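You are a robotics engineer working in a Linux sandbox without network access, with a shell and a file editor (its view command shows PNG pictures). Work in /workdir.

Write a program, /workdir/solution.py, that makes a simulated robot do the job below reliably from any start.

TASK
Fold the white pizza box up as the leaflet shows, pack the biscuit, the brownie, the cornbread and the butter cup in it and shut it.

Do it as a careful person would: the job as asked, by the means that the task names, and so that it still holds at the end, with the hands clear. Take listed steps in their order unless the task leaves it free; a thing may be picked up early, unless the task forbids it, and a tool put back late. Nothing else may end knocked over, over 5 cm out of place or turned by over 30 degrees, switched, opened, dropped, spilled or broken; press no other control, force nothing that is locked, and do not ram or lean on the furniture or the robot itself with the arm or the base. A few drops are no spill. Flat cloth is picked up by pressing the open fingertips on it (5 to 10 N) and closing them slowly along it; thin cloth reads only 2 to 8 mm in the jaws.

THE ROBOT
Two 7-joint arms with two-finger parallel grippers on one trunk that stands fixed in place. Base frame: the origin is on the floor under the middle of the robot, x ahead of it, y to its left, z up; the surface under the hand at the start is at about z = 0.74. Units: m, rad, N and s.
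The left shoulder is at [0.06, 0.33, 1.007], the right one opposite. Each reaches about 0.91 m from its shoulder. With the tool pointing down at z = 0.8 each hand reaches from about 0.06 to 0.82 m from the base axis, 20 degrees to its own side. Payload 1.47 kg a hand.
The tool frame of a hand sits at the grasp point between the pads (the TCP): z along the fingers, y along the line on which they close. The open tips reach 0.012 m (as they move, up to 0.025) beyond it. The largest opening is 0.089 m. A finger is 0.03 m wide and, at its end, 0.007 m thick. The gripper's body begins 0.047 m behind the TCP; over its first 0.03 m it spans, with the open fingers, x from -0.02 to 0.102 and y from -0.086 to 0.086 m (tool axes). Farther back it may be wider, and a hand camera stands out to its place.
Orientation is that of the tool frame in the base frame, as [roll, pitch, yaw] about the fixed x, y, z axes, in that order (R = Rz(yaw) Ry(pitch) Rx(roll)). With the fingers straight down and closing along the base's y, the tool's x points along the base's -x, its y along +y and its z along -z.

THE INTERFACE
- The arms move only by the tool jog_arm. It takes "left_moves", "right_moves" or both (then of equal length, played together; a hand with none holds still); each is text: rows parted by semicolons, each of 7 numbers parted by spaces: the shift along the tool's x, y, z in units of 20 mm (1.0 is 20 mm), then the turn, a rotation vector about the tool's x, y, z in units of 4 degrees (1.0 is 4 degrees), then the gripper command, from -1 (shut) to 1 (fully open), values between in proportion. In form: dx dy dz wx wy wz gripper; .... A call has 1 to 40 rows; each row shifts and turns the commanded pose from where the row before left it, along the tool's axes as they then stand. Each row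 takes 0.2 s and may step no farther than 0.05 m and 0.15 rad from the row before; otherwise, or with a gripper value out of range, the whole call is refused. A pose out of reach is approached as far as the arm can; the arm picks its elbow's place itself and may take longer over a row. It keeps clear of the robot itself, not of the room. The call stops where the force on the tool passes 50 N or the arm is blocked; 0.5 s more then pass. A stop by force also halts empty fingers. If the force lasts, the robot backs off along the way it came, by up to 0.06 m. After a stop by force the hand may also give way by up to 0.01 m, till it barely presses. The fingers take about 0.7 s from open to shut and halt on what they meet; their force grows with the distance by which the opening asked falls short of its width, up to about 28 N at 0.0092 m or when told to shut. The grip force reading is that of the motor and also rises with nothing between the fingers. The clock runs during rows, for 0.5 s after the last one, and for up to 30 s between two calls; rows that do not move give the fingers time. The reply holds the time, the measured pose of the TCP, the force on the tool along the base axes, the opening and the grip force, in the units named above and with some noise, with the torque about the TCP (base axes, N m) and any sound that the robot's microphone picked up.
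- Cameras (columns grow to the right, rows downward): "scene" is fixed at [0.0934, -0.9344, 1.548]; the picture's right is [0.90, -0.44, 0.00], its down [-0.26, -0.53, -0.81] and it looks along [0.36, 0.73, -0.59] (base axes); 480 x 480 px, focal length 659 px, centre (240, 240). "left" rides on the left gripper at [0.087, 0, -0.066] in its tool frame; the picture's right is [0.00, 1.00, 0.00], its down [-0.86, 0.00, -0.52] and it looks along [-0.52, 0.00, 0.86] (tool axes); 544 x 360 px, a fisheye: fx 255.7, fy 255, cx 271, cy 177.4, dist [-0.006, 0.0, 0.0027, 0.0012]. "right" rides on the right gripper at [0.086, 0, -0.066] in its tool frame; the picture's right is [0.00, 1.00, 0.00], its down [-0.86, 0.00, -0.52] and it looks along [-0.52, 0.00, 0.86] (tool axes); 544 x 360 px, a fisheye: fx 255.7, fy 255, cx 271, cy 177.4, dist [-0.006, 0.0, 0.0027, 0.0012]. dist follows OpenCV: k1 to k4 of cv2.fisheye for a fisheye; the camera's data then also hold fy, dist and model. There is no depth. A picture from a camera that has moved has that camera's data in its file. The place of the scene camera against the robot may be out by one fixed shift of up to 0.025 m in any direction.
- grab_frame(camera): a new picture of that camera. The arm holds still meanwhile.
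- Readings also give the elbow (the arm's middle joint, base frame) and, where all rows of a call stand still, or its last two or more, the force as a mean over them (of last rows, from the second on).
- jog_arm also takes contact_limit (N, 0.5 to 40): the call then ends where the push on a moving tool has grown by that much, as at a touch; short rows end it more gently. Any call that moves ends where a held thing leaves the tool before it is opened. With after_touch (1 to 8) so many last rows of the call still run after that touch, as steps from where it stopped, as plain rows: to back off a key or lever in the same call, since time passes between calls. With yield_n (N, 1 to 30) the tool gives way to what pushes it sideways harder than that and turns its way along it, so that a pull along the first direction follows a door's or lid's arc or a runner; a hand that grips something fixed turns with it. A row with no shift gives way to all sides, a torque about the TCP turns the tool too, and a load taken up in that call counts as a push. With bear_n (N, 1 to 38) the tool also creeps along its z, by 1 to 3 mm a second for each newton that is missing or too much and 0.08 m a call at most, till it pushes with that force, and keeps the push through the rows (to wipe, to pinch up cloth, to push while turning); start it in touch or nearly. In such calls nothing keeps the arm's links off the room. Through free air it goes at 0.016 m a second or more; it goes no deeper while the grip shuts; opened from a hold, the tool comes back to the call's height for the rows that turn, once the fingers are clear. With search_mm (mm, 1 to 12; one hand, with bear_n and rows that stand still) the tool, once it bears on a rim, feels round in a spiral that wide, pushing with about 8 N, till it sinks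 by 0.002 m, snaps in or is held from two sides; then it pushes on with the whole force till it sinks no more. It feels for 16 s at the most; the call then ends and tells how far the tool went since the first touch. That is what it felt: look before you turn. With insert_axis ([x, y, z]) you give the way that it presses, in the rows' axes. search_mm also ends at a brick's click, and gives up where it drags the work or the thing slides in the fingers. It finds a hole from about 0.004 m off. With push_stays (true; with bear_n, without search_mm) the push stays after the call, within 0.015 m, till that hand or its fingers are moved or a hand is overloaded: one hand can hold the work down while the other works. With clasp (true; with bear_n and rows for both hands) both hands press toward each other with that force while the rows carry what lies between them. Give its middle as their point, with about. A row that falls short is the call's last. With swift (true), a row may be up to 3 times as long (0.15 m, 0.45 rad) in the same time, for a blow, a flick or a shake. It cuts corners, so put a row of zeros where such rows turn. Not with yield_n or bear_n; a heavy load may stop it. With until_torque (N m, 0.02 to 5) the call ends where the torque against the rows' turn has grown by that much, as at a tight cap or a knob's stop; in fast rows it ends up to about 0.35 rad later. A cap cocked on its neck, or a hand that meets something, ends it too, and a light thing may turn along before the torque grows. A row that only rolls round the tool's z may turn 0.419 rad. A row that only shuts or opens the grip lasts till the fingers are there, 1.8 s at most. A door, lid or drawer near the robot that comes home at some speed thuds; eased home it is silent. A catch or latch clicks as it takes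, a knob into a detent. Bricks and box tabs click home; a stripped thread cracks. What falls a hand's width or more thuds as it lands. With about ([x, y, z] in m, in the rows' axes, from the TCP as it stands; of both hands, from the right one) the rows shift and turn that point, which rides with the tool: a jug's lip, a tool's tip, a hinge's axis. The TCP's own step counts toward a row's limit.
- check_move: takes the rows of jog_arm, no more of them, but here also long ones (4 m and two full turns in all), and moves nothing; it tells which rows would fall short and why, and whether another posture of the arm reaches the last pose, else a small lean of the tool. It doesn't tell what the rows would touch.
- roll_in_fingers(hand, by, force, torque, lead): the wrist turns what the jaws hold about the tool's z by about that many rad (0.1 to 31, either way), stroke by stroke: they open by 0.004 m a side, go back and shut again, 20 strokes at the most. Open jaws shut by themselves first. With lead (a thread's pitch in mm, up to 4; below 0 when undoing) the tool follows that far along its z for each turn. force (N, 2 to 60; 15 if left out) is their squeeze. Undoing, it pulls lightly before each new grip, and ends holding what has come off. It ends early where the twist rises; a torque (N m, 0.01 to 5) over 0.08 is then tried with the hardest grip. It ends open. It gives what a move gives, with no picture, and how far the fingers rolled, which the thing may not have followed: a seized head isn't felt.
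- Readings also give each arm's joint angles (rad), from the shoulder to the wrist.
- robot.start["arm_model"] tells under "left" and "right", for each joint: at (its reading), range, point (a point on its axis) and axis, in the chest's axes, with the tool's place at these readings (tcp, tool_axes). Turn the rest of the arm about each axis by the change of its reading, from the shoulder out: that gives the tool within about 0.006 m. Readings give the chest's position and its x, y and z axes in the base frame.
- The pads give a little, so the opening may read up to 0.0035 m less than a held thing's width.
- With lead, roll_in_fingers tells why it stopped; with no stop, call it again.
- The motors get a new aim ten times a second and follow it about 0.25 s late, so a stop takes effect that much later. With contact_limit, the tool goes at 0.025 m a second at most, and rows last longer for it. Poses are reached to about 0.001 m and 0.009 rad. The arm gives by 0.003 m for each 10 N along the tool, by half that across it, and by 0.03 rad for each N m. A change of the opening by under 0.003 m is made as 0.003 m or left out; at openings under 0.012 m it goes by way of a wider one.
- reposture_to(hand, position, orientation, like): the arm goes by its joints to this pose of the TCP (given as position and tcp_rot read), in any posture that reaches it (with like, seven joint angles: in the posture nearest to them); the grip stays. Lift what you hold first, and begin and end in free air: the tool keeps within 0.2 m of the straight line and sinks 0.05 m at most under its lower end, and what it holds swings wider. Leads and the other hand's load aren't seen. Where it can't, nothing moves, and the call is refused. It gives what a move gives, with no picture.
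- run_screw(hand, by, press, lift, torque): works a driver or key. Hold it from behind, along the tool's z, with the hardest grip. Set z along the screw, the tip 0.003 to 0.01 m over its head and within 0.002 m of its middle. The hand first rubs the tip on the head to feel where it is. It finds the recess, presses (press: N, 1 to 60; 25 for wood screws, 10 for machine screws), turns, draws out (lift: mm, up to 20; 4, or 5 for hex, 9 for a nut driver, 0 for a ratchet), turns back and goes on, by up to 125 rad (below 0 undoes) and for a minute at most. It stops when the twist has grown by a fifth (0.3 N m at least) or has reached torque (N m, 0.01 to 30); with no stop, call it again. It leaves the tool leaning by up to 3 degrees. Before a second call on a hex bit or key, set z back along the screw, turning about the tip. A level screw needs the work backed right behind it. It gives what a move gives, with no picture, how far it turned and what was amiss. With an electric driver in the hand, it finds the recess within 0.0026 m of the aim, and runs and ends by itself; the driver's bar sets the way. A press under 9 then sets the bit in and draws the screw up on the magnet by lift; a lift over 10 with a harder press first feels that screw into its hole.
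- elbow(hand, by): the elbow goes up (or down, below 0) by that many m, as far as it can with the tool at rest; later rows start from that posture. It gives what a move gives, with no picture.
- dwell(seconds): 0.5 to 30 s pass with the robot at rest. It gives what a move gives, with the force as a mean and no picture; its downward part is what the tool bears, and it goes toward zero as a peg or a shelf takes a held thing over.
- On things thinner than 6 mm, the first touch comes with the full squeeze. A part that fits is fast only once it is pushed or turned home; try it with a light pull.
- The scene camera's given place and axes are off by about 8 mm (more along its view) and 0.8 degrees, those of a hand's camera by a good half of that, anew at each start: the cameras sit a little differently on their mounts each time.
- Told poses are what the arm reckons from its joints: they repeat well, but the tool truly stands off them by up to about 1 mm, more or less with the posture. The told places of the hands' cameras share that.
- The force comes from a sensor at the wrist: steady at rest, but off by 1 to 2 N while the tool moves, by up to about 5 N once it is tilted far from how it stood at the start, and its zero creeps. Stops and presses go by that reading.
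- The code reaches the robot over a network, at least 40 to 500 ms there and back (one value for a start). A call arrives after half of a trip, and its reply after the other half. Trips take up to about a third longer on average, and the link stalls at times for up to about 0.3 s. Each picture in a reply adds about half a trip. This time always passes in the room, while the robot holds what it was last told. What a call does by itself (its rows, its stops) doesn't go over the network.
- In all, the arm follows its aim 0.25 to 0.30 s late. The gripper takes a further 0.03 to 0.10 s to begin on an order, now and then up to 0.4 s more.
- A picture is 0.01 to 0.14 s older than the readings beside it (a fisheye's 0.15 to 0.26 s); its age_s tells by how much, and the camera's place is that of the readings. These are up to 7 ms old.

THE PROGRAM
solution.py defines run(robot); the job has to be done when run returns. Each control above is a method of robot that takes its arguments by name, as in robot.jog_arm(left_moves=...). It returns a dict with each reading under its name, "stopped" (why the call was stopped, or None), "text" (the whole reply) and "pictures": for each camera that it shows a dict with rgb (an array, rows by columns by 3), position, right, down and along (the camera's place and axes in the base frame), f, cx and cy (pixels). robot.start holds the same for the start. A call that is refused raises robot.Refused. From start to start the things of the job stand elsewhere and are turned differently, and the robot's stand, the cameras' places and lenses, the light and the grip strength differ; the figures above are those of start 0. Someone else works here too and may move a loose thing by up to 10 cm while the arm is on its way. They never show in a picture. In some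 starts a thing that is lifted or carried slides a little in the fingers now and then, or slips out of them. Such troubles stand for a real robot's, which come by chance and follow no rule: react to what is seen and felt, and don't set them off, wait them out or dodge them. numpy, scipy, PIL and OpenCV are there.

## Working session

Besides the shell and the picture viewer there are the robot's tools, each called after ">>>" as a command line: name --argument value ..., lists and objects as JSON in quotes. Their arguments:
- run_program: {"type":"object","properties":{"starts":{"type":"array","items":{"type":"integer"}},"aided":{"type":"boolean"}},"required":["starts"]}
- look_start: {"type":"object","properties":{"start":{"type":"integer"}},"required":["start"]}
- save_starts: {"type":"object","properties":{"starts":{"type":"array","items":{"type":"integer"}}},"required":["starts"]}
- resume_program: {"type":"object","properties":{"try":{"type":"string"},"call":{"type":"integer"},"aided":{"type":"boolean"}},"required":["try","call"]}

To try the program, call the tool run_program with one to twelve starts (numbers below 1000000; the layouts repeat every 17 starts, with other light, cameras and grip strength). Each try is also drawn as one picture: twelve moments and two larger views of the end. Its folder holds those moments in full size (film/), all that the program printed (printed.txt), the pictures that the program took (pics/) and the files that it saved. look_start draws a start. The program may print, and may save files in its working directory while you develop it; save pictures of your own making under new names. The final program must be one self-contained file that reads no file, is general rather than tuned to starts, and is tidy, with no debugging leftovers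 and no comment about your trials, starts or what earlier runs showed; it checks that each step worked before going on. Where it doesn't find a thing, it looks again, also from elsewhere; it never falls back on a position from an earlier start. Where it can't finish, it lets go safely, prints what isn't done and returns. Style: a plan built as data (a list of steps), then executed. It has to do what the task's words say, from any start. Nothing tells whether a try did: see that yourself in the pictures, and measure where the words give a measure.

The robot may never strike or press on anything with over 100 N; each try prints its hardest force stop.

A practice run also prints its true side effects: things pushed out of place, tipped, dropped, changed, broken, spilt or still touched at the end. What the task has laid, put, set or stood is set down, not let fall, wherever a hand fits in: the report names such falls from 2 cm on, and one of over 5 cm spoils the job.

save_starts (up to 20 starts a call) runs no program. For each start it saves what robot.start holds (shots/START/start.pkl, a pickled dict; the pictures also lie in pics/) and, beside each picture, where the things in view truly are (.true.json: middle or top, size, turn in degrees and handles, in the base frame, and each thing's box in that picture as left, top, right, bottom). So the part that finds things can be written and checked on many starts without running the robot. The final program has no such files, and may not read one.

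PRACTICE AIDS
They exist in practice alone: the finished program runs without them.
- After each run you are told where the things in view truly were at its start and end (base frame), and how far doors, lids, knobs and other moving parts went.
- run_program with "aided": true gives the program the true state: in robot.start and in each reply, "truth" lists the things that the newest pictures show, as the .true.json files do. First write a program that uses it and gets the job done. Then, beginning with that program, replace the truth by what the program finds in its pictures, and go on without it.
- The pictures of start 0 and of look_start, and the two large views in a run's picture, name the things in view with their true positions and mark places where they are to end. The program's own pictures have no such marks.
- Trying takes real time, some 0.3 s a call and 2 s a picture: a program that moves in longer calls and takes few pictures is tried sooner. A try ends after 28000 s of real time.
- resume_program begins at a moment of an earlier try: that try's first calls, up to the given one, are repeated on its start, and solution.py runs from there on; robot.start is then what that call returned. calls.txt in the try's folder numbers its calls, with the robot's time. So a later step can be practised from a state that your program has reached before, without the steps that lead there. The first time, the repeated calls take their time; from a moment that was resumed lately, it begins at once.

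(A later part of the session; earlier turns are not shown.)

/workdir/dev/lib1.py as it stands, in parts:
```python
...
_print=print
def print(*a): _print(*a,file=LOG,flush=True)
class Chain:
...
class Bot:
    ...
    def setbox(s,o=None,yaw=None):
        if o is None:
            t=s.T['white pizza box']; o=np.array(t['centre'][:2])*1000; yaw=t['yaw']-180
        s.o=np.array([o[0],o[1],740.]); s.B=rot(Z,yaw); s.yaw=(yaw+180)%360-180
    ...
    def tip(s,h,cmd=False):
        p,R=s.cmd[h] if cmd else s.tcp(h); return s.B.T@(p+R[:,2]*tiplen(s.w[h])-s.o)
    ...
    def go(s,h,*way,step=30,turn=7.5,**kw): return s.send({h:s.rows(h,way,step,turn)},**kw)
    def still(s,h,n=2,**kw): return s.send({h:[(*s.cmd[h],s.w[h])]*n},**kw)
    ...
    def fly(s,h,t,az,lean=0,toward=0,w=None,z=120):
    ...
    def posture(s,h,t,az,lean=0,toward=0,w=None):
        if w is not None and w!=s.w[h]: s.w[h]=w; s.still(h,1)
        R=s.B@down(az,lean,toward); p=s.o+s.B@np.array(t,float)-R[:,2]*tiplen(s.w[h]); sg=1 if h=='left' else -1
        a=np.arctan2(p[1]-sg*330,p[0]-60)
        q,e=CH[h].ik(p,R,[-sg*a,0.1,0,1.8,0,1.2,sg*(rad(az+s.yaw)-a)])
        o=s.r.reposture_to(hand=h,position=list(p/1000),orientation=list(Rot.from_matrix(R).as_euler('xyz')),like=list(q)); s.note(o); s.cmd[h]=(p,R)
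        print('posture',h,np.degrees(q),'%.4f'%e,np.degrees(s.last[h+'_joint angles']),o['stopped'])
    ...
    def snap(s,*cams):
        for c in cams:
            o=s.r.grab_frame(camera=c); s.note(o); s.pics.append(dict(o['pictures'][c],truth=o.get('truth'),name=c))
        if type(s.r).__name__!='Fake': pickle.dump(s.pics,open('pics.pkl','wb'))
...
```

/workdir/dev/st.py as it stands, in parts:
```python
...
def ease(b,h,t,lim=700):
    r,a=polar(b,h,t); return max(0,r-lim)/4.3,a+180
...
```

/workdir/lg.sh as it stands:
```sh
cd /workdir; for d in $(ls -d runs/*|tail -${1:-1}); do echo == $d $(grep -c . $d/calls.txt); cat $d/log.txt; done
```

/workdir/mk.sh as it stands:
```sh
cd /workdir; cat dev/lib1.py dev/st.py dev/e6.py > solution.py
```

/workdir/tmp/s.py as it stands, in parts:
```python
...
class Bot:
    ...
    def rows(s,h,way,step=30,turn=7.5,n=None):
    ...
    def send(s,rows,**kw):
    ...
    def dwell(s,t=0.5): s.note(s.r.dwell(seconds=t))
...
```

View /workdir/tmp/a.png

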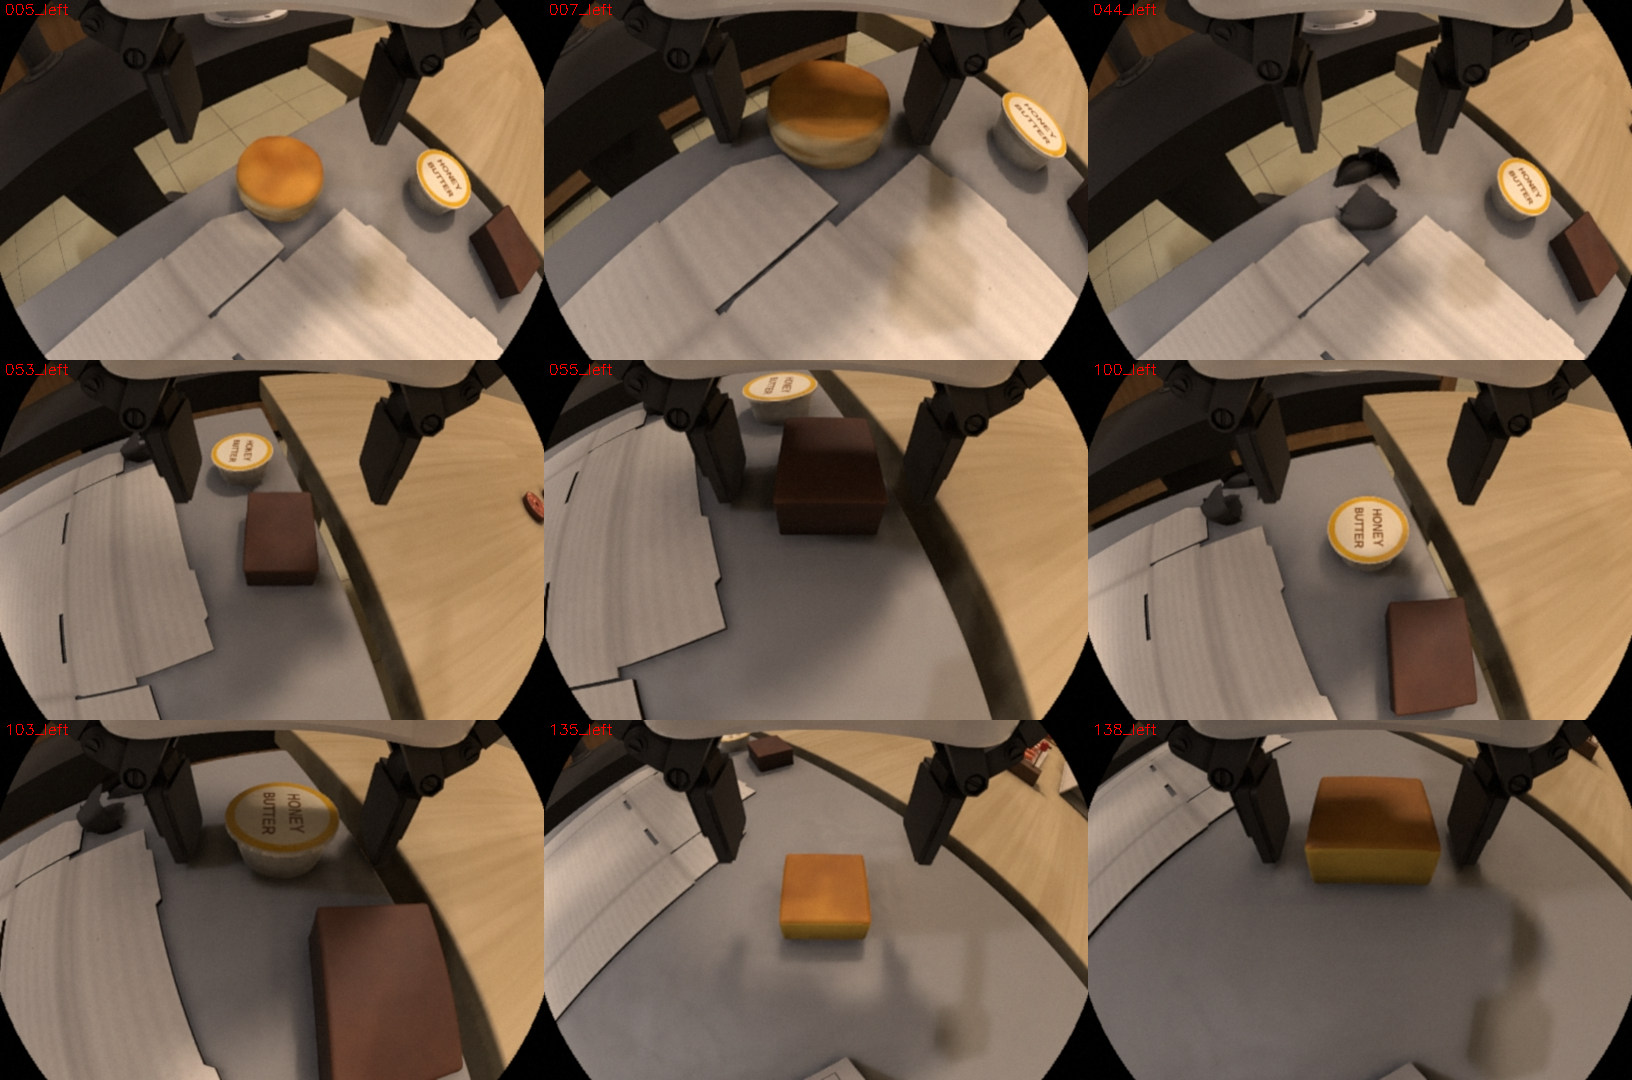

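```bash
cd /workdir && cat > dev/e6.py <<'E'
def main(b):
    b.setbox((0,0),0); b.posture(R,[400,-400,200],0); b.posture(L,[450,250,150],0); b.snap('scene')
    name='biscuit'
    for k in range(2):
        t=b.T[name]; c=np.array(t['centre'])*1000; W=t['size'][1]*1000; az=(t['yaw']+45)%90-45
        ln,tw=ease(b,L,[c[0],c[1],0])
        b.fly(L,[c[0],c[1],60],az,ln,tw,w=80,z=60); b.snap('left')
    b.go(L,[c[0],c[1],8+ln*.3],step=10)
    p=b.tip(L,True)
    for back,ds in ((3.3,(1,.5,0,-.5,-1,-1.5,-2,-2.5,-3)),(9,(-1,-1.5,-2,-2.5,-3)),(5,(-3.5,-4,-5,-6,-7,-8,-9,-10))):
      for d in ds:
        b.go(L,(p,None,W+d+back)); o=b.go(L,(p,None,W+d)); b.still(L,2)
        print(back,d,'w %.2f f %.2f'%(b.last['left_gripper_width']*1000,b.last['left_grasp_force']),end=' | ')
        if d<-1.6 and b.last['left_grasp_force']<.4: return
E
sed -i 's/^def print(\*a): _print(\*a,file=LOG,flush=True)/def print(*a,**k): _print(*a,file=LOG,flush=True,**k)/' dev/lib1.py
sh mk.sh; python3 - <<'E'
import pickle,numpy as np
L=pickle.load(open('/workdir/dev/layouts.pkl','rb'))
print([(n,int(np.hypot(*(np.array(L[n]['biscuit']['centre'][:2])-[.06,.33]))*1000)) for n in range(17) if 'biscuit' in L[n]])
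E
```

```text
[(0, 366), (1, 446), (2, 611), (3, 308), (4, 499), (5, 461), (6, 494), (7, 417), (8, 625), (9, 525), (10, 476), (11, 568), (12, 316), (13, 527), (14, 445), (15, 508), (16, 472)]
```

>>> run_program --starts '[3,1,5,6]' --aided true

```text
start 3: the program ran to its end; ended at 37 s after 30 calls; force stops 0; side effects: pie biscuit broken; picture: runs/046_start3/film.png
truly, at the start (base frame, m): white pizza box middle [0.481, 0.019, 0.741], turned -173.0 degrees; biscuit middle [0.331, 0.182, 0.752], turned -37.0 degrees; white pizza box inside top [0.481, 0.018, 0.743], turned -173.0 degrees; brownie middle [0.483, 0.279, 0.751], turned 165.0 degrees; cornbread middle [0.682, 0.19, 0.752], turned 49.0 degrees; butter cup middle [0.404, 0.271, 0.75], turned -17.0 degrees; white pizza box right back ear middle [0.382, -0.115, 0.741], turned to 0.0 degrees (shut 90.0, open 0.0); white pizza box right side middle [0.366, 0.004, 0.741], turned to 0.0 degrees (shut 90.0, open 0.0); white pizza box back wall middle [0.496, -0.1, 0.741], turned to -0.0 degrees (shut 90.0, open 0.0); white pizza box inner wall middle [0.458, 0.193, 0.741], turned to 0.0 degrees (shut 90.0, open 0.0); white pizza box right lid wing middle [0.407, -0.232, 0.741], turned to 0.0 degrees (shut 90.0, open 0.0); white pizza box right front ear middle [0.35, 0.126, 0.741], turned to -0.0 degrees (shut 90.0, open 0.0); white pizza box wall top middle [0.461, 0.166, 0.741], turned to -0.0 degrees (shut 90.0, open 0.0); white pizza box lid middle [0.511, -0.215, 0.741], turned to 0.0 degrees (shut 90.0, open 0.0); sausage slice middle [0.516, 0.595, 0.745], turned 60.0 degrees; white pizza box front wall middle [0.465, 0.139, 0.741], turned to -0.0 degrees (shut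 90.0, open 0.0)
truly, at the end (base frame, m): white pizza box middle [0.481, 0.019, 0.742], turned -173.0 degrees; biscuit middle [5.5, -4.05, -59.988], turned -37.0 degrees; white pizza box inside top [0.481, 0.018, 0.743], turned -173.0 degrees; brownie middle [0.483, 0.279, 0.751], turned 165.0 degrees; butter cup middle [0.404, 0.271, 0.75], turned -17.0 degrees; white pizza box right front ear middle [0.35, 0.126, 0.742], turned to -0.0 degrees (shut 90.0, open 0.0); white pizza box inner wall middle [0.458, 0.193, 0.742], turned to 0.0 degrees (shut 90.0, open 0.0); white pizza box wall top middle [0.462, 0.166, 0.742], turned to 0.0 degrees (shut 90.0, open 0.0); white pizza box front wall middle [0.465, 0.139, 0.742], turned to 0.0 degrees (shut 90.0, open 0.0); white pizza box right side middle [0.366, 0.004, 0.742], turned to -0.0 degrees (shut 90.0, open 0.0); thyme bunch middle [0.387, -0.521, 0.763], turned -142.0 degrees; small jalapeno middle [0.46, -0.518, 0.764], turned -127.0 degrees; small peeled onion middle [0.529, -0.501, 0.77], turned -90.0 degrees; white pizza box left front ear middle [0.579, 0.156, 0.742], turned to 0.0 degrees (shut 90.0, open 0.0); white pizza box lid flap middle [0.525, -0.325, 0.742], turned to 0.0 degrees (shut 90.0, open 0.0); white pizza box right lid wing middle [0.407, -0.232, 0.742], turned to 0.0 degrees (shut 90.0, open 0.0)
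truly, parts that move: white pizza box right back ear turns from 90 (shut) to 0 (open) degrees: 0 at the start, 0 to 0 on the way, 0 at the end; white pizza box right side turns from 90 (shut) to 0 (open) degrees: 0 at the start, 0 to 0 on the way, -0 at the end; white pizza box back wall turns from 90 (shut) to 0 (open) degrees: -0 at the start, -0 to -0 on the way, -0 at the end; white pizza box inner wall turns from 90 (shut) to 0 (open) degrees: 0 at the start, 0 to 0 on the way, 0 at the end; white pizza box right lid wing turns from 90 (shut) to 0 (open) degrees: 0 at the start, 0 to 0 on the way, 0 at the end; white pizza box right front ear turns from 90 (shut) to 0 (open) degrees: -0 at the start, -0 to -0 on the way, -0 at the end; white pizza box wall top turns from 90 (shut) to 0 (open) degrees: -0 at the start, -0 to -0 on the way, 0 at the end; white pizza box lid turns from 90 (shut) to 0 (open) degrees: 0 at the start, 0 to 0 on the way, 0 at the end

start 1: the program ran to its end; ended at 41 s after 29 calls; force stops 0; side effects: pie biscuit broken; picture: runs/046_start1/film.png
truly, at the start (base frame, m): white pizza box middle [0.519, -0.238, 0.741], turned -167.0 degrees; biscuit middle [0.406, 0.048, 0.752], turned 104.0 degrees; white pizza box inside top [0.519, -0.24, 0.743], turned -167.0 degrees; brownie middle [0.486, 0.056, 0.751], turned -100.0 degrees; cornbread middle [0.65, 0.106, 0.752], turned 122.0 degrees; butter cup middle [0.727, -0.006, 0.75], turned -13.0 degrees; white pizza box right side middle [0.406, -0.263, 0.741], turned to 0.0 degrees (shut 90.0, open 0.0); white pizza box right front ear middle [0.379, -0.144, 0.741], turned to -0.0 degrees (shut 90.0, open 0.0); white pizza box front wall middle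 [0.492, -0.12, 0.741], turned to -0.0 degrees (shut 90.0, open 0.0); white pizza box wall top middle [0.486, -0.094, 0.741], turned to -0.0 degrees (shut 90.0, open 0.0); white pizza box inner wall middle [0.481, -0.067, 0.741], turned to 0.0 degrees (shut 90.0, open 0.0); white pizza box right back ear middle [0.432, -0.381, 0.741], turned to 0.0 degrees (shut 90.0, open 0.0); white pizza box back wall middle [0.545, -0.356, 0.741], turned to -0.0 degrees (shut 90.0, open 0.0); white pizza box left side middle [0.631, -0.213, 0.741], turned to 0.0 degrees (shut 90.0, open 0.0); white pizza box left front ear middle [0.605, -0.094, 0.741], turned to -0.0 degrees (shut 90.0, open 0.0); sausage slice middle [0.566, 0.395, 0.745], turned 60.0 degrees
truly, at the end (base frame, m): white pizza box middle [0.519, -0.238, 0.741], turned -167.0 degrees; biscuit middle [5.549, -4.251, -59.988], turned 105.0 degrees; white pizza box inside top [0.519, -0.24, 0.743], turned -167.0 degrees; brownie middle [0.486, 0.056, 0.751], turned -100.0 degrees; cornbread middle [0.65, 0.106, 0.752], turned 122.0 degrees; butter cup middle [0.727, -0.006, 0.75], turned -13.0 degrees; white pizza box inner wall middle [0.481, -0.067, 0.741], turned to 0.0 degrees (shut 90.0, open 0.0); white pizza box wall top middle [0.486, -0.094, 0.741], turned to -0.0 degrees (shut 90.0, open 0.0); white pizza box front wall middle [0.492, -0.12, 0.741], turned to -0.0 degrees (shut 90.0, open 0.0); white pizza box right front ear middle [0.379, -0.144, 0.741], turned to -0.0 degrees (shut 90.0, open 0.0); white pizza box right back ear middle [0.432, -0.381, 0.741], turned to 0.0 degrees (shut 90.0, open 0.0); white pizza box right lid wing middle [0.467, -0.495, 0.741], turned to 0.0 degrees (shut 90.0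, open 0.0); white pizza box left front ear middle [0.605, -0.094, 0.741], turned to -0.0 degrees (shut 90.0, open 0.0); white pizza box right side middle [0.406, -0.263, 0.741], turned to 0.0 degrees (shut 90.0, open 0.0); white pizza box back wall middle [0.545, -0.356, 0.741], turned to -0.0 degrees (shut 90.0, open 0.0); white pizza box lid middle [0.57, -0.469, 0.741], turned to 0.0 degrees (shut 90.0, open 0.0)
truly, parts that move: white pizza box right side turns from 90 (shut) to 0 (open) degrees: 0 at the start, 0 to 0 on the way, 0 at the end; white pizza box right front ear turns from 90 (shut) to 0 (open) degrees: -0 at the start, -0 to -0 on the way, -0 at the end; white pizza box front wall turns from 90 (shut) to 0 (open) degrees: -0 at the start, -0 to -0 on the way, -0 at the end; white pizza box wall top turns from 90 (shut) to 0 (open) degrees: -0 at the start, -0 to -0 on the way, -0 at the end; white pizza box inner wall turns from 90 (shut) to 0 (open) degrees: 0 at the start, 0 to 0 on the way, 0 at the end; white pizza box right back ear turns from 90 (shut) to 0 (open) degrees: 0 at the start, 0 to 0 on the way, 0 at the end; white pizza box back wall turns from 90 (shut) to 0 (open) degrees: -0 at the start, -0 to -0 on the way, -0 at the end; white pizza box left side turns from 90 (shut) to 0 (open) degrees: 0 at the start, 0 to 0 on the way, 0 at the end

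start 5: the program ran to its end; ended at 60 s after 54 calls; force stops 0; side effects: pie biscuit broken; picture: runs/046_start5/film.png
truly, at the start (base frame, m): white pizza box middle [0.546, -0.208, 0.741], turned 159.0 degrees; biscuit middle [0.464, 0.107, 0.752], turned 69.0 degrees; white pizza box inside top [0.546, -0.209, 0.743], turned 159.0 degrees; brownie middle [0.688, 0.01, 0.751], turned -129.0 degrees; cornbread middle [0.871, 0.097, 0.752], turned 62.0 degrees; butter cup middle [0.753, 0.095, 0.75], turned -29.0 degrees; white pizza box right side middle [0.438, -0.167, 0.741], turned to 0.0 degrees (shut 90.0, open 0.0); white pizza box right front ear middle [0.481, -0.052, 0.741], turned to -0.0 degrees (shut 90.0, open 0.0); white pizza box right back ear middle [0.396, -0.28, 0.741], turned to 0.0 degrees (shut 90.0, open 0.0); white pizza box front wall middle [0.589, -0.095, 0.741], turned to -0.0 degrees (shut 90.0, open 0.0); white pizza box back wall middle [0.504, -0.321, 0.741], turned to -0.0 degrees (shut 90.0, open 0.0); white pizza box wall top middle [0.598, -0.069, 0.741], turned to -0.0 degrees (shut 90.0, open 0.0); white pizza box inner wall middle [0.608, -0.044, 0.741], turned to 0.0 degrees (shut 90.0, open 0.0); white pizza box left side middle [0.654, -0.248, 0.741], turned to 0.0 degrees (shut 90.0, open 0.0); white pizza box right lid wing middle [0.363, -0.395, 0.741], turned to 0.0 degrees (shut 90.0, open 0.0); white pizza box left front ear middle [0.697, -0.134, 0.741], turned to -0.0 degrees (shut 90.0, open 0.0)
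truly, at the end (base frame, m): white pizza box middle [0.546, -0.208, 0.741], turned 159.0 degrees; biscuit middle [5.599, -4.201, -59.988], turned 69.0 degrees; white pizza box inside top [0.546, -0.209, 0.743], turned 159.0 degrees; brownie middle [0.688, 0.01, 0.751], turned -129.0 degrees; cornbread middle [0.871, 0.097, 0.752], turned 62.0 degrees; butter cup middle [0.753, 0.095, 0.75], turned -29.0 degrees; white pizza box right front ear middle [0.481, -0.052, 0.741], turned to -0.0 degrees (shut 90.0, open 0.0); white pizza box inner wall middle [0.608, -0.044, 0.741], turned to 0.0 degrees (shut 90.0, open 0.0); white pizza box right lid wing middle [0.363, -0.395, 0.741], turned to 0.0 degrees (shut 90.0, open 0.0); white pizza box lid middle [0.463, -0.429, 0.741], turned to 0.0 degrees (shut 90.0, open 0.0); white pizza box wall top middle [0.598, -0.069, 0.741], turned to -0.0 degrees (shut 90.0, open 0.0); white pizza box front wall middle [0.589, -0.095, 0.741], turned to -0.0 degrees (shut 90.0, open 0.0); white pizza box right back ear middle [0.396, -0.28, 0.741], turned to 0.0 degrees (shut 90.0, open 0.0); white pizza box back wall middle [0.504, -0.321, 0.741], turned to -0.0 degrees (shut 90.0, open 0.0); white pizza box lid flap middle [0.424, -0.533, 0.741], turned to 0.0 degrees (shut 90.0, open 0.0); white pizza box left lid wing middle [0.561, -0.469, 0.741], turned to 0.0 degrees (shut 90.0, open 0.0)
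truly, parts that move: white pizza box right side turns from 90 (shut) to 0 (open) degrees: 0 at the start, 0 to 0 on the way, 0 at the end; white pizza box right front ear turns from 90 (shut) to 0 (open) degrees: -0 at the start, -0 to -0 on the way, -0 at the end; white pizza box right back ear turns from 90 (shut) to 0 (open) degrees: 0 at the start, 0 to 0 on the way, 0 at the end; white pizza box front wall turns from 90 (shut) to 0 (open) degrees: -0 at the start, -0 to -0 on the way, -0 at the end; white pizza box back wall turns from 90 (shut) to 0 (open) degrees: -0 at the start, -0 to -0 on the way, -0 at the end; white pizza box wall top turns from 90 (shut) to 0 (open) degrees: -0 at the start, -0 to -0 on the way, -0 at the end; white pizza box inner wall turns from 90 (shut) to 0 (open) degrees: 0 at the start, 0 to 0 on the way, 0 at the end; white pizza box left side turns from 90 (shut) to 0 (open) degrees: 0 at the start, 0 to 0 on the way, 0 at the end

start 6: the program ran to its end; ended at 37 s after 30 calls; force stops 0; side effects: pie biscuit broken; picture: runs/046_start6/film.png
truly, at the start (base frame, m): white pizza box middle [0.553, -0.237, 0.741], turned -179.0 degrees; biscuit middle [0.346, -0.074, 0.752], turned -74.0 degrees; white pizza box inside top [0.553, -0.238, 0.743], turned -179.0 degrees; brownie middle [0.353, 0.058, 0.751], turned -129.0 degrees; cornbread middle [0.517, 0.037, 0.752], turned 78.0 degrees; butter cup middle [0.673, -0.015, 0.75], turned 46.0 degrees; white pizza box right side middle [0.437, -0.239, 0.741], turned to 0.0 degrees (shut 90.0, open 0.0); white pizza box right back ear middle [0.44, -0.359, 0.741], turned to 0.0 degrees (shut 90.0, open 0.0); white pizza box right front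 ear middle [0.435, -0.117, 0.741], turned to -0.0 degrees (shut 90.0, open 0.0); white pizza box back wall middle [0.555, -0.358, 0.741], turned to -0.0 degrees (shut 90.0, open 0.0); white pizza box front wall middle [0.55, -0.116, 0.741], turned to -0.0 degrees (shut 90.0, open 0.0); white pizza box wall top middle [0.549, -0.089, 0.741], turned to -0.0 degrees (shut 90.0, open 0.0); white pizza box inner wall middle [0.549, -0.062, 0.741], turned to 0.0 degrees (shut 90.0, open 0.0); white pizza box left side middle [0.668, -0.234, 0.741], turned to 0.0 degrees (shut 90.0, open 0.0); white pizza box right lid wing middle [0.452, -0.478, 0.741], turned to 0.0 degrees (shut 90.0, open 0.0); white pizza box left back ear middle [0.67, -0.355, 0.741], turned to 0.0 degrees (shut 90.0, open 0.0)
truly, at the end (base frame, m): white pizza box middle [0.553, -0.237, 0.741], turned -179.0 degrees; biscuit middle [5.499, -4.251, -59.988], turned -74.0 degrees; white pizza box inside top [0.553, -0.238, 0.743], turned -179.0 degrees; brownie middle [0.353, 0.058, 0.751], turned -129.0 degrees; cornbread middle [0.517, 0.037, 0.752], turned 78.0 degrees; butter cup middle [0.673, -0.015, 0.75], turned 46.0 degrees; white pizza box right front ear middle [0.435, -0.117, 0.741], turned to -0.0 degrees (shut 90.0, open 0.0); white pizza box right side middle [0.437, -0.239, 0.741], turned to 0.0 degrees (shut 90.0, open 0.0); white pizza box inner wall middle [0.549, -0.062, 0.741], turned to 0.0 degrees (shut 90.0, open 0.0); white pizza box wall top middle [0.549, -0.089, 0.741], turned to -0.0 degrees (shut 90.0, open 0.0); white pizza box front wall middle [0.55, -0.116, 0.741], turned to -0.0 degrees (shut 90.0, open 0.0); white pizza box right back ear middle [0.44, -0.359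, 0.741], turned to 0.0 degrees (shut 90.0, open 0.0); white pizza box right lid wing middle [0.452, -0.478, 0.741], turned to 0.0 degrees (shut 90.0, open 0.0); white pizza box back wall middle [0.555, -0.358, 0.741], turned to -0.0 degrees (shut 90.0, open 0.0); white pizza box lid middle [0.557, -0.473, 0.741], turned to 0.0 degrees (shut 90.0, open 0.0); white pizza box lid flap middle [0.56, -0.584, 0.741], turned to 0.0 degrees (shut 90.0, open 0.0)
truly, parts that move: white pizza box right side turns from 90 (shut) to 0 (open) degrees: 0 at the start, 0 to 0 on the way, 0 at the end; white pizza box right back ear turns from 90 (shut) to 0 (open) degrees: 0 at the start, 0 to 0 on the way, 0 at the end; white pizza box right front ear turns from 90 (shut) to 0 (open) degrees: -0 at the start, -0 to -0 on the way, -0 at the end; white pizza box back wall turns from 90 (shut) to 0 (open) degrees: -0 at the start, -0 to -0 on the way, -0 at the end; white pizza box front wall turns from 90 (shut) to 0 (open) degrees: -0 at the start, -0 to -0 on the way, -0 at the end; white pizza box wall top turns from 90 (shut) to 0 (open) degrees: -0 at the start, -0 to -0 on the way, -0 at the end; white pizza box inner wall turns from 90 (shut) to 0 (open) degrees: 0 at the start, 0 to 0 on the way, 0 at the end; white pizza box left side turns from 90 (shut) to 0 (open) degrees: 0 at the start, 0 to 0 on the way, 0 at the end
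```

```bash
cd /workdir && sh lg.sh 4 | grep -v posture
```

```text
== runs/046_start1 29
3.3 1 w 54.00 f 0.00 | 3.3 0.5 w 54.00 f 0.10 | 3.3 0 w 54.00 f 1.60 | 3.3 -0.5 w 54.00 f 2.60 | 3.3 -1 w 54.00 f 4.70 | 3.3 -1.5 w 54.00 f 6.50 |    !! ['heard: crash']
3.3 -2 w 50.80 f 0.10 | == runs/046_start3 30
3.3 1 w 53.90 f 0.00 | 3.3 0.5 w 53.90 f 0.20 | 3.3 0 w 52.80 f 0.10 | 3.3 -0.5 w 52.80 f 0.10 | 3.3 -1 w 52.80 f 1.80 | 3.3 -1.5 w 52.80 f 1.70 |    !! ['heard: crash', 'stopped in row 1 (left hand): the held thing left the tool; the commanded pose is now the measured one']
3.3 -2 w 51.10 f 0.10 | == runs/046_start5 54
3.3 1 w 53.90 f 0.30 | 3.3 0.5 w 53.90 f 0.00 | 3.3 0 w 53.90 f 2.60 | 3.3 -0.5 w 53.90 f 2.90 | 3.3 -1 w 53.90 f 4.50 | 3.3 -1.5 w 53.90 f 5.20 | 3.3 -2 w 53.90 f 5.10 | 3.3 -2.5 w 53.90 f 8.00 | 3.3 -3 w 53.90 f 8.00 | 9 -1 w 53.90 f 3.40 | 9 -1.5 w 53.90 f 5.30 | 9 -2 w 53.90 f 5.60 | 9 -2.5 w 53.90 f 7.80 | 9 -3 w 53.90 f 8.40 |    !! ['heard: crash', 'stopped in row 1 (left hand): the held thing left the tool; the commanded pose is now the measured one']
5 -3.5 w 49.30 f 0.10 | == runs/046_start6 30
3.3 1 w 54.00 f 0.10 | 3.3 0.5 w 54.00 f 0.00 | 3.3 0 w 54.00 f 2.20 | 3.3 -0.5 w 54.00 f 2.00 |    !! ['heard: crash', 'stopped in row 1 (left hand): the held thing left the tool; the commanded pose is now the measured one']
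3.3 -1 w 51.60 f 0.00 | 3.3 -1.5 w 51.60 f 0.10 | 3.3 -2 w 51.60 f 0.00 | 
```

```bash
cd /workdir && cat > dev/e6.py <<'E'
def main(b):
    b.setbox((0,0),0); b.posture(R,[400,-400,200],0); b.posture(L,[450,250,150],0); b.snap('scene'); T=dict(b.T)
    gf=lambda:b.last['left_grasp_force']; gw=lambda:b.last['left_gripper_width']*1000
    def ask(p,w):
        b.go(L,(p,None,w+5)); b.send({L:b.rows(L,[(p,None,w)]*3)}); print('%.1f:%.1f/%.1f'%(w,gw(),gf()),end=' ')
    for name,W,reps in (('biscuit',54,4),('cornbread',52,1),('brownie',42,1)):
      for rep in range(reps):
        for k in range(2):
            t=T[name]; c=np.array(t['centre'])*1000; az=(t['yaw']+45)%90-45 if name!='brownie' else (t['yaw']+110)%180-110
            if name=='biscuit': az=-60+25*rep
            ln,tw=ease(b,L,[c[0],c[1],0])
            b.fly(L,[c[0],c[1],60],az,ln,tw,w=75,z=60); b.snap('left'); T.update(b.T)
        b.go(L,[c[0],c[1],5+ln*.3],step=10); p=b.tip(L,True); w=W
        print('\n',name,end=' ')
        for i in range(12):
            ask(p,w)
            if gf()>=1: break
            w-=.4
        b.go(L,p+70*Z,step=12); b.go(L,p+[-30,60,70],p+70*Z,step=30); b.dwell(1); b.snap('left'); print('UP',gf(),b.last['left_wrist_force'],np.array(b.T[name]['centre'])*1000-c,b.T[name]['tilt'],end=' ')
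        b.go(L,p+10*Z,step=15); b.go(L,p+.5*Z,step=4)
        if rep==reps-1:
          for i in range(16):
            w-=.4 if name=='biscuit' else .8; ask(p,w)
            if gf()<.4: break
        b.go(L,(p,None,W+14)); b.go(L,p+60*Z); b.dwell(1); print(b.last['left_wrist_force'],end='')
E
sh mk.sh
```

```text
(no output)
```

>>> run_program --starts '[3,20,23]' --aided true

```text
start 3: the program ran to its end; ended at 297 s after 233 calls; force stops 0; side effects: pie biscuit broken; picture: runs/047_start3/film.png
truly, at the start (base frame, m): white pizza box middle [0.481, 0.019, 0.741], turned -173.0 degrees; biscuit middle [0.331, 0.182, 0.752], turned -37.0 degrees; white pizza box inside top [0.481, 0.018, 0.743], turned -173.0 degrees; brownie middle [0.483, 0.279, 0.751], turned 165.0 degrees; cornbread middle [0.682, 0.19, 0.752], turned 49.0 degrees; butter cup middle [0.404, 0.271, 0.75], turned -17.0 degrees; white pizza box right back ear middle [0.382, -0.115, 0.741], turned to 0.0 degrees (shut 90.0, open 0.0); white pizza box right side middle [0.366, 0.004, 0.741], turned to 0.0 degrees (shut 90.0, open 0.0); white pizza box back wall middle [0.496, -0.1, 0.741], turned to -0.0 degrees (shut 90.0, open 0.0); white pizza box inner wall middle [0.458, 0.193, 0.741], turned to 0.0 degrees (shut 90.0, open 0.0); white pizza box right lid wing middle [0.407, -0.232, 0.741], turned to 0.0 degrees (shut 90.0, open 0.0); white pizza box right front ear middle [0.35, 0.126, 0.741], turned to -0.0 degrees (shut 90.0, open 0.0); white pizza box wall top middle [0.461, 0.166, 0.741], turned to -0.0 degrees (shut 90.0, open 0.0); white pizza box lid middle [0.511, -0.215, 0.741], turned to 0.0 degrees (shut 90.0, open 0.0); sausage slice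 middle [0.516, 0.595, 0.745], turned 60.0 degrees; white pizza box front wall middle [0.465, 0.139, 0.741], turned to -0.0 degrees (shut 90.0, open 0.0)
truly, at the end (base frame, m): white pizza box middle [0.481, 0.02, 0.741], turned -173.0 degrees; biscuit middle [5.5, -4.05, -59.988], turned -36.0 degrees; white pizza box inside top [0.481, 0.018, 0.743], turned -173.0 degrees; brownie middle [0.485, 0.278, 0.751], turned 165.0 degrees; cornbread middle [0.681, 0.19, 0.752], turned 49.0 degrees; butter cup middle [0.404, 0.271, 0.75], turned -17.0 degrees; white pizza box inner wall middle [0.458, 0.193, 0.741], turned to -0.0 degrees (shut 90.0, open 0.0); white pizza box wall top middle [0.461, 0.167, 0.741], turned to -0.0 degrees (shut 90.0, open 0.0); white pizza box front wall middle [0.465, 0.139, 0.741], turned to -0.0 degrees (shut 90.0, open 0.0); white pizza box left front ear middle [0.579, 0.156, 0.742], turned to 0.0 degrees (shut 90.0, open 0.0); white pizza box right front ear middle [0.35, 0.126, 0.742], turned to 0.4 degrees (shut 90.0, open 0.0); thyme bunch middle [0.387, -0.521, 0.763], turned -142.0 degrees; small jalapeno middle [0.46, -0.518, 0.764], turned -127.0 degrees; small peeled onion middle [0.529, -0.501, 0.77], turned -90.0 degrees; white pizza box lid flap middle [0.525, -0.325, 0.742], turned to 0.0 degrees (shut 90.0, open 0.0); small checkered board middle [0.453, -0.567, 0.747], turned -90.0 degrees
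truly, parts that move: white pizza box right back ear turns from 90 (shut) to 0 (open) degrees: 0 at the start, 0 to 0 on the way, 0 at the end; white pizza box right side turns from 90 (shut) to 0 (open) degrees: 0 at the start, 0 to 0 on the way, -0 at the end; white pizza box back wall turns from 90 (shut) to 0 (open) degrees: -0 at the start, -0 to -0 on the way, -0 at the end; white pizza box inner wall turns from 90 (shut) to 0 (open) degrees: 0 at the start, 0 to 0 on the way, -0 at the end; white pizza box right lid wing turns from 90 (shut) to 0 (open) degrees: 0 at the start, 0 to 0 on the way, 0 at the end; white pizza box right front ear turns from 90 (shut) to 0 (open) degrees: -0 at the start, -0 to 0.4 on the way, 0.4 at the end; white pizza box wall top turns from 90 (shut) to 0 (open) degrees: -0 at the start, -0 to -0 on the way, -0 at the end; white pizza box lid turns from 90 (shut) to 0 (open) degrees: 0 at the start, 0 to 0 on the way, 0 at the end

start 20: the program ran to its end; ended at 288 s after 215 calls; force stops 0; side effects: pie brownie broken; picture: runs/047_start20/film.png
truly, at the start (base frame, m): white pizza box middle [0.481, 0.019, 0.741], turned -173.0 degrees; biscuit middle [0.331, 0.182, 0.752], turned -37.0 degrees; white pizza box inside top [0.481, 0.018, 0.743], turned -173.0 degrees; brownie middle [0.483, 0.279, 0.751], turned 165.0 degrees; cornbread middle [0.682, 0.19, 0.752], turned 49.0 degrees; butter cup middle [0.404, 0.271, 0.75], turned -17.0 degrees; white pizza box right side middle [0.366, 0.004, 0.741], turned to 0.0 degrees (shut 90.0, open 0.0); white pizza box back wall middle [0.496, -0.1, 0.741], turned to -0.0 degrees (shut 90.0, open 0.0); white pizza box left side middle [0.595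, 0.034, 0.741], turned to 0.0 degrees (shut 90.0, open 0.0); white pizza box right back ear middle [0.382, -0.115, 0.741], turned to 0.0 degrees (shut 90.0, open 0.0); white pizza box front wall middle [0.465, 0.139, 0.741], turned to -0.0 degrees (shut 90.0, open 0.0); white pizza box left back ear middle [0.611, -0.085, 0.741], turned to 0.0 degrees (shut 90.0, open 0.0); white pizza box wall top middle [0.461, 0.166, 0.741], turned to -0.0 degrees (shut 90.0, open 0.0); white pizza box right front ear middle [0.35, 0.126, 0.741], turned to -0.0 degrees (shut 90.0, open 0.0); white pizza box inner wall middle [0.458, 0.193, 0.741], turned to 0.0 degrees (shut 90.0, open 0.0); white pizza box left front ear middle [0.579, 0.156, 0.741], turned to -0.0 degrees (shut 90.0, open 0.0)
truly, at the end (base frame, m): white pizza box middle [0.481, 0.021, 0.742], turned -173.0 degrees; biscuit middle [0.332, 0.183, 0.752], turned -36.0 degrees; white pizza box inside top [0.481, 0.019, 0.743], turned -173.0 degrees; brownie middle [0.484, 0.279, 0.751], turned 165.0 degrees; cornbread middle [0.682, 0.19, 0.752], turned 49.0 degrees; butter cup middle [0.404, 0.271, 0.75], turned -17.0 degrees; white pizza box inner wall middle [0.458, 0.194, 0.742], turned to 0.0 degrees (shut 90.0, open 0.0); white pizza box wall top middle [0.462, 0.168, 0.742], turned to -0.0 degrees (shut 90.0, open 0.0); white pizza box front wall middle [0.465, 0.14, 0.742], turned to 0.0 degrees (shut 90.0, open 0.0); white pizza box left front ear middle [0.58, 0.157, 0.742], turned to 0.0 degrees (shut 90.0, open 0.0); white pizza box right front ear middle [0.35, 0.127, 0.742], turned to -0.0 degrees (shut 90.0, open 0.0); thyme bunch middle [0.387, -0.521, 0.763], turned -142.0 degrees; small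 jalapeno middle [0.46, -0.518, 0.764], turned -127.0 degrees; small peeled onion middle [0.529, -0.501, 0.77], turned -90.0 degrees; white pizza box lid flap middle [0.524, -0.324, 0.741], turned to 0.0 degrees (shut 90.0, open 0.0); small checkered board middle [0.453, -0.567, 0.747], turned -90.0 degrees
truly, parts that move: white pizza box right side turns from 90 (shut) to 0 (open) degrees: 0 at the start, 0 to 0 on the way, 0 at the end; white pizza box back wall turns from 90 (shut) to 0 (open) degrees: -0 at the start, -0 to -0 on the way, -0 at the end; white pizza box left side turns from 90 (shut) to 0 (open) degrees: 0 at the start, 0 to 0 on the way, -0 at the end; white pizza box right back ear turns from 90 (shut) to 0 (open) degrees: 0 at the start, 0 to 0 on the way, 0 at the end; white pizza box front wall turns from 90 (shut) to 0 (open) degrees: -0 at the start, -0 to -0 on the way, 0 at the end; white pizza box left back ear turns from 90 (shut) to 0 (open) degrees: 0 at the start, 0 to 0 on the way, 0 at the end; white pizza box wall top turns from 90 (shut) to 0 (open) degrees: -0 at the start, -0 to -0 on the way, -0 at the end; white pizza box right front ear turns from 90 (shut) to 0 (open) degrees: -0 at the start, -0 to -0 on the way, -0 at the end

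start 23: the program ran to its end; ended at 311 s after 215 calls; force stops 0; side effects: pie biscuit broken; pie brownie broken; picture: runs/047_start23/film.png
truly, at the start (base frame, m): white pizza box middle [0.553, -0.237, 0.741], turned -179.0 degrees; biscuit middle [0.346, -0.074, 0.752], turned -74.0 degrees; white pizza box inside top [0.553, -0.238, 0.743], turned -179.0 degrees; brownie middle [0.353, 0.058, 0.751], turned -129.0 degrees; cornbread middle [0.517, 0.037, 0.752], turned 78.0 degrees; butter cup middle [0.673, -0.015, 0.75], turned 46.0 degrees; white pizza box right side middle [0.437, -0.239, 0.741], turned to 0.0 degrees (shut 90.0, open 0.0); white pizza box right back ear middle [0.44, -0.359, 0.741], turned to 0.0 degrees (shut 90.0, open 0.0); white pizza box right front ear middle [0.435, -0.117, 0.741], turned to -0.0 degrees (shut 90.0, open 0.0); white pizza box inner wall middle [0.549, -0.062, 0.741], turned to 0.0 degrees (shut 90.0, open 0.0); white pizza box back wall middle [0.555, -0.358, 0.741], turned to -0.0 degrees (shut 90.0, open 0.0); white pizza box front wall middle [0.55, -0.116, 0.741], turned to -0.0 degrees (shut 90.0, open 0.0); white pizza box wall top middle [0.549, -0.089, 0.741], turned to -0.0 degrees (shut 90.0, open 0.0); sausage slice middle [0.516, 0.395, 0.745], turned 60.0 degrees; white pizza box right lid wing middle [0.452, -0.478, 0.741], turned to 0.0 degrees (shut 90.0, open 0.0); white pizza box left side middle [0.668, -0.234, 0.741], turned to 0.0 degrees (shut 90.0, open 0.0)
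truly, at the end (base frame, m): white pizza box middle [0.553, -0.237, 0.742], turned -179.0 degrees; biscuit middle [5.499, -4.251, -59.988], turned -73.0 degrees; white pizza box inside top [0.553, -0.239, 0.743], turned -179.0 degrees; brownie middle [0.354, 0.057, 0.751], turned -129.0 degrees; cornbread middle [0.518, 0.037, 0.752], turned 78.0 degrees; butter cup middle [0.673, -0.015, 0.75], turned 46.0 degrees; white pizza box right front ear middle [0.435, -0.117, 0.741], turned to -0.0 degrees (shut 90.0, open 0.0); white pizza box right back ear middle [0.44, -0.359, 0.742], turned to 0.0 degrees (shut 90.0, open 0.0); white pizza box right lid wing middle [0.452, -0.478, 0.742], turned to 0.0 degrees (shut 90.0, open 0.0); white pizza box inner wall middle [0.549, -0.062, 0.742], turned to 0.0 degrees (shut 90.0, open 0.0); white pizza box wall top middle [0.55, -0.089, 0.742], turned to 0.0 degrees (shut 90.0, open 0.0); white pizza box back wall middle [0.555, -0.358, 0.742], turned to -0.0 degrees (shut 90.0, open 0.0); white pizza box right side middle [0.437, -0.239, 0.742], turned to -0.0 degrees (shut 90.0, open 0.0); white pizza box lid middle [0.557, -0.473, 0.741], turned to 0.0 degrees (shut 90.0, open 0.0); white pizza box front wall middle [0.55, -0.116, 0.742], turned to -0.0 degrees (shut 90.0, open 0.0); white pizza box lid flap middle [0.56, -0.584, 0.741], turned to 0.0 degrees (shut 90.0, open 0.0)
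truly, parts that move: white pizza box right side turns from 90 (shut) to 0 (open) degrees: 0 at the start, 0 to 0 on the way, -0 at the end; white pizza box right back ear turns from 90 (shut) to 0 (open) degrees: 0 at the start, 0 to 0 on the way, 0 at the end; white pizza box right front ear turns from 90 (shut) to 0 (open) degrees: -0 at the start, -0 to -0 on the way, -0 at the end; white pizza box inner wall turns from 90 (shut) to 0 (open) degrees: 0 at the start, 0 to 0 on the way, 0 at the end; white pizza box back wall turns from 90 (shut) to 0 (open) degrees: -0 at the start, -0 to -0 on the way, -0 at the end; white pizza box front wall turns from 90 (shut) to 0 (open) degrees: -0 at the start, -0 to -0 on the way, -0 at the end; white pizza box wall top turns from 90 (shut) to 0 (open) degrees: -0 at the start, -0 to -0 on the way, 0 at the end; white pizza box right lid wing turns from 90 (shut) to 0 (open) degrees: 0 at the start, 0 to 0 on the way, 0 at the end
```

```bash
cd /workdir && sh lg.sh 3 | grep -v posture
```

```text
== runs/047_start20 215

 biscuit 54.0:54.0/0.1 53.6:54.0/0.0 53.2:53.2/0.4 52.8:53.2/0.3 52.4:53.2/2.2 UP 1.9 [0.0, 0.0, -0.4] [ 0.  0. 71.] 0 [0.0, 0.1, 0.0]
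 biscuit 54.0:54.0/0.0 53.6:54.0/0.1 53.2:52.8/0.1 52.8:52.8/0.0 52.4:52.8/2.1 UP 1.7 [-0.2, 0.1, -0.1] [-1.  0. 70.] 0 [-0.2, 0.0, 0.0]
 biscuit 54.0:53.6/0.0 53.6:53.6/0.0 53.2:53.6/0.0 52.8:52.8/0.1 52.4:52.8/0.1 52.0:52.8/2.5 UP 2.1 [-0.3, 0.4, -0.4] [ 1.  1. 71.] 0 [-0.3, -0.1, -0.1]
 biscuit 54.0:54.3/0.0 53.6:53.6/0.0 53.2:53.6/0.2 52.8:52.8/1.0 UP 0.8 [0.0, 0.1, -0.4] [ 0.  0. 70.] 0 52.4:52.8/0.0 [-0.1, 0.1, -0.1]
 cornbread 52.0:52.1/0.9 51.6:52.1/0.5 51.2:51.7/1.1 UP 1.2 [-0.1, 0.1, -0.3] [ 0.  1. 70.] 0 50.4:51.7/2.6 49.6:51.1/4.0 48.8:50.7/4.7 48.0:50.3/8.3 47.2:50.3/8.4 46.4:50.0/12.1 45.6:50.0/13.3 44.8:49.6/15.0 44.0:49.6/17.5 43.2:49.6/17.7 42.4:49.2/23.3 41.6:49.2/23.6 40.8:49.2/23.9 40.0:49.2/24.7 39.2:49.2/25.3 38.4:48.8/26.2 [0.0, 0.1, 0.0]
 brownie 42.0:42.0/0.1 41.6:42.0/0.1 41.2:41.6/0.8 40.8:40.9/1.1 UP 1.2 [0.0, 0.2, -0.6] [ 1.  0. 70.] 0 40.0:40.5/1.7 39.2:40.1/1.4    !! ['stopped in row 3 (left hand): the held thing left the tool; the commanded pose is now the measured one']
38.4:39.1/1.7 37.6:38.4/3.1    !! ['stopped in row 3 (left hand): the held thing left the tool; the commanded pose is now the measured one']
36.8:38.0/2.4    !! ['stopped in row 3 (left hand): the held thing left the tool; the commanded pose is now the measured one']
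36.0:37.2/3.5    !! ['stopped in row 3 (left hand): the held thing left the tool; the commanded pose is now the measured one']
35.2:35.9/3.8    !! ['stopped in row 3 (left hand): the held thing left the tool; the commanded pose is now the measured one']
34.4:35.2/5.0    !! ['stopped in row 3 (left hand): the held thing left the tool; the commanded pose is now the measured one']
33.6:34.8/3.8    !! ['stopped in row 3 (left hand): the held thing left the tool; the commanded pose is now the measured one']
   !! ['stopped in row 1 (left hand): the held thing left the tool; the commanded pose is now the measured one']
32.8:34.4/4.1 32.0:34.0/4.7 31.2:33.6/5.8 30.4:32.9/7.0 29.6:31.9/9.3 28.8:31.9/10.0 28.0:31.5/11.6 [-0.1, -0.2, 0.0]== runs/047_start23 215

 biscuit 54.0:54.0/0.0 53.6:54.0/0.0 53.2:54.0/1.5 UP 1.4 [0.2, 0.1, -0.6] [-1.  0. 71.] 0 [-0.1, 0.1, -0.2]
 biscuit 54.0:54.0/0.7 53.6:54.0/0.4 53.2:54.0/1.5 UP 1.6 [-0.1, 0.3, -0.4] [-1.  0. 71.] 0 [0.1, 0.0, -0.2]
 biscuit 54.0:54.0/0.1 53.6:54.0/0.2 53.2:54.0/1.7 UP 1.8 [-0.2, -0.1, -0.4] [-1.  0. 71.] 0 [-0.2, 0.1, -0.4]
 biscuit 54.0:54.0/0.6 53.6:54.0/0.2 53.2:54.0/1.5 UP 1.8 [-0.2, 0.3, -0.5] [ 0.  0. 70.] 0 52.8:54.0/2.6 52.4:54.0/3.2 52.0:54.0/4.1 51.6:54.0/4.4 51.2:54.0/6.2 50.8:54.0/8.4 50.4:54.0/7.8    !! ['heard: crash', 'stopped in row 3 (left hand): the held thing left the tool; the commanded pose is now the measured one']
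50.0:48.3/0.0 [-0.2, 0.3, -0.4]
 cornbread 52.0:52.5/0.0 51.6:52.1/0.4 51.2:52.1/0.6    !! ['stopped in row 3 (left hand): the held thing left the tool; the commanded pose is now the measured one']
50.8:51.7/2.2 UP 1.3 [-0.2, 0.5, -0.7] [ 0. -1. 70.] 0    !! ['stopped in row 3 (left hand): the held thing left the tool; the commanded pose is now the measured one']
   !! ['stopped in row 1 (left hand): the held thing left the tool; the commanded pose is now the measured one']
50.0:51.2/2.8 49.2:50.8/3.0 48.4:50.4/6.6 47.6:50.0/6.8 46.8:49.6/9.9 46.0:49.6/11.3 45.2:49.6/12.0 44.4:49.1/14.3 43.6:49.1/13.9 42.8:48.7/18.6 42.0:48.7/18.9 41.2:48.7/18.8 40.4:48.7/19.8 39.6:48.7/19.6 38.8:48.7/20.6 38.0:48.7/20.3 [-0.3, 0.4, -0.3]
 brownie 42.0:42.0/0.0 41.6:42.0/0.0 41.2:41.2/0.5 40.8:40.7/1.1 UP 0.6 [-0.2, 0.4, -0.8] [ 0.  0. 70.] 0 40.0:40.3/0.7 39.2:39.7/2.0 38.4:38.4/2.3 37.6:38.4/1.8    !! ['stopped in row 3 (left hand): the held thing left the tool; the commanded pose is now the measured one']
36.8:37.2/2.6 36.0:35.7/4.7    !! ['stopped in row 3 (left hand): the held thing left the tool; the commanded pose is now the measured one']
35.2:35.7/3.6    !! ['stopped in row 3 (left hand): the held thing left the tool; the commanded pose is now the measured one']
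34.4:35.7/3.3    !! ['stopped in row 3 (left hand): the held thing left the tool; the commanded pose is now the measured one']
33.6:34.4/3.3 32.8:34.4/2.9 32.0:34.0/4.1 31.2:33.2/6.0 30.4:32.8/6.2 29.6:32.3/7.3 28.8:31.9/8.7 28.0:31.3/10.3 [-0.2, 0.3, -0.3]== runs/047_start3 233

 biscuit 54.0:53.9/0.0 53.6:53.9/0.1 53.2:53.2/0.3 52.8:53.2/0.1 52.4:53.2/2.1 UP 2.1 [0.0, 0.1, -0.6] [ 0.  0. 70.] 0 [0.0, -0.1, -0.3]
 biscuit 54.0:53.9/0.1 53.6:53.9/0.0 53.2:52.8/0.0 52.8:52.8/0.1 52.4:52.8/0.1 52.0:52.8/2.1 UP 2.4 [0.1, 0.2, -0.7] [-1.  0. 71.] 0 [0.0, 0.0, -0.2]
 biscuit 54.0:53.6/0.0 53.6:53.6/0.1 53.2:53.6/0.1 52.8:52.8/0.0 52.4:52.8/0.0 52.0:52.8/2.6 UP 2.2 [0.0, 0.1, -0.7] [ 0.  0. 71.] 0 [0.1, 0.0, -0.3]
 biscuit 54.0:54.2/0.1 53.6:53.6/0.0 53.2:53.6/0.1 52.8:52.8/0.5 52.4:52.8/0.1 52.0:52.8/2.5 UP 2.0 [-0.1, 0.0, -0.6] [ 0.  0. 70.] 0 51.6:52.8/3.0 51.2:52.8/2.6 50.8:52.5/5.1 50.4:52.5/5.4 50.0:52.8/5.9 49.6:52.5/7.8 49.2:52.5/8.3    !! ['heard: crash', 'stopped in row 2 (left hand): the held thing left the tool; the commanded pose is now the measured one']
48.8:47.9/0.0 [-0.2, 0.0, -0.3]
 cornbread 52.0:52.2/0.1 51.6:52.2/0.0 51.2:51.4/1.3 UP 1.4 [-0.1, 0.1, -0.5] [-1.  0. 70.] 0 50.4:51.4/1.1 49.6:51.1/4.4 48.8:50.8/4.8 48.0:50.4/6.6 47.2:50.4/7.8 46.4:50.0/10.3 45.6:49.7/13.0 44.8:49.7/14.0 44.0:49.7/16.4 43.2:49.7/17.4 42.4:49.7/16.6 41.6:49.3/22.9 40.8:48.6/24.4 40.0:48.6/25.4 39.2:48.6/25.2 38.4:48.6/25.7 [-0.2, 0.1, -0.1]
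 brownie 42.0:42.0/0.5 41.6:42.0/0.1 41.2:41.3/0.6 40.8:40.9/0.6 40.4:39.2/1.3 UP 1.5 [-0.2, 0.2, -0.6] [ 0. -1. 70.] 0    !! ['stopped in row 3 (left hand): the held thing left the tool; the commanded pose is now the measured one']
39.6:40.3/0.8 38.8:38.5/2.7 38.0:38.8/1.8 37.2:38.1/2.9 36.4:37.1/3.6    !! ['stopped in row 3 (left hand): the held thing left the tool; the commanded pose is now the measured one']
35.6:36.4/3.2 34.8:36.0/3.2    !! ['stopped in row 3 (left hand): the held thing left the tool; the commanded pose is now the measured one']
34.0:35.7/3.8 33.2:34.7/4.9 32.4:34.3/5.6 31.6:33.6/6.9 30.8:33.6/7.5 30.0:32.9/9.4 29.2:32.5/9.8 28.4:32.5/10.6 27.6:31.1/12.5 [-0.4, -0.2, -0.1]
```

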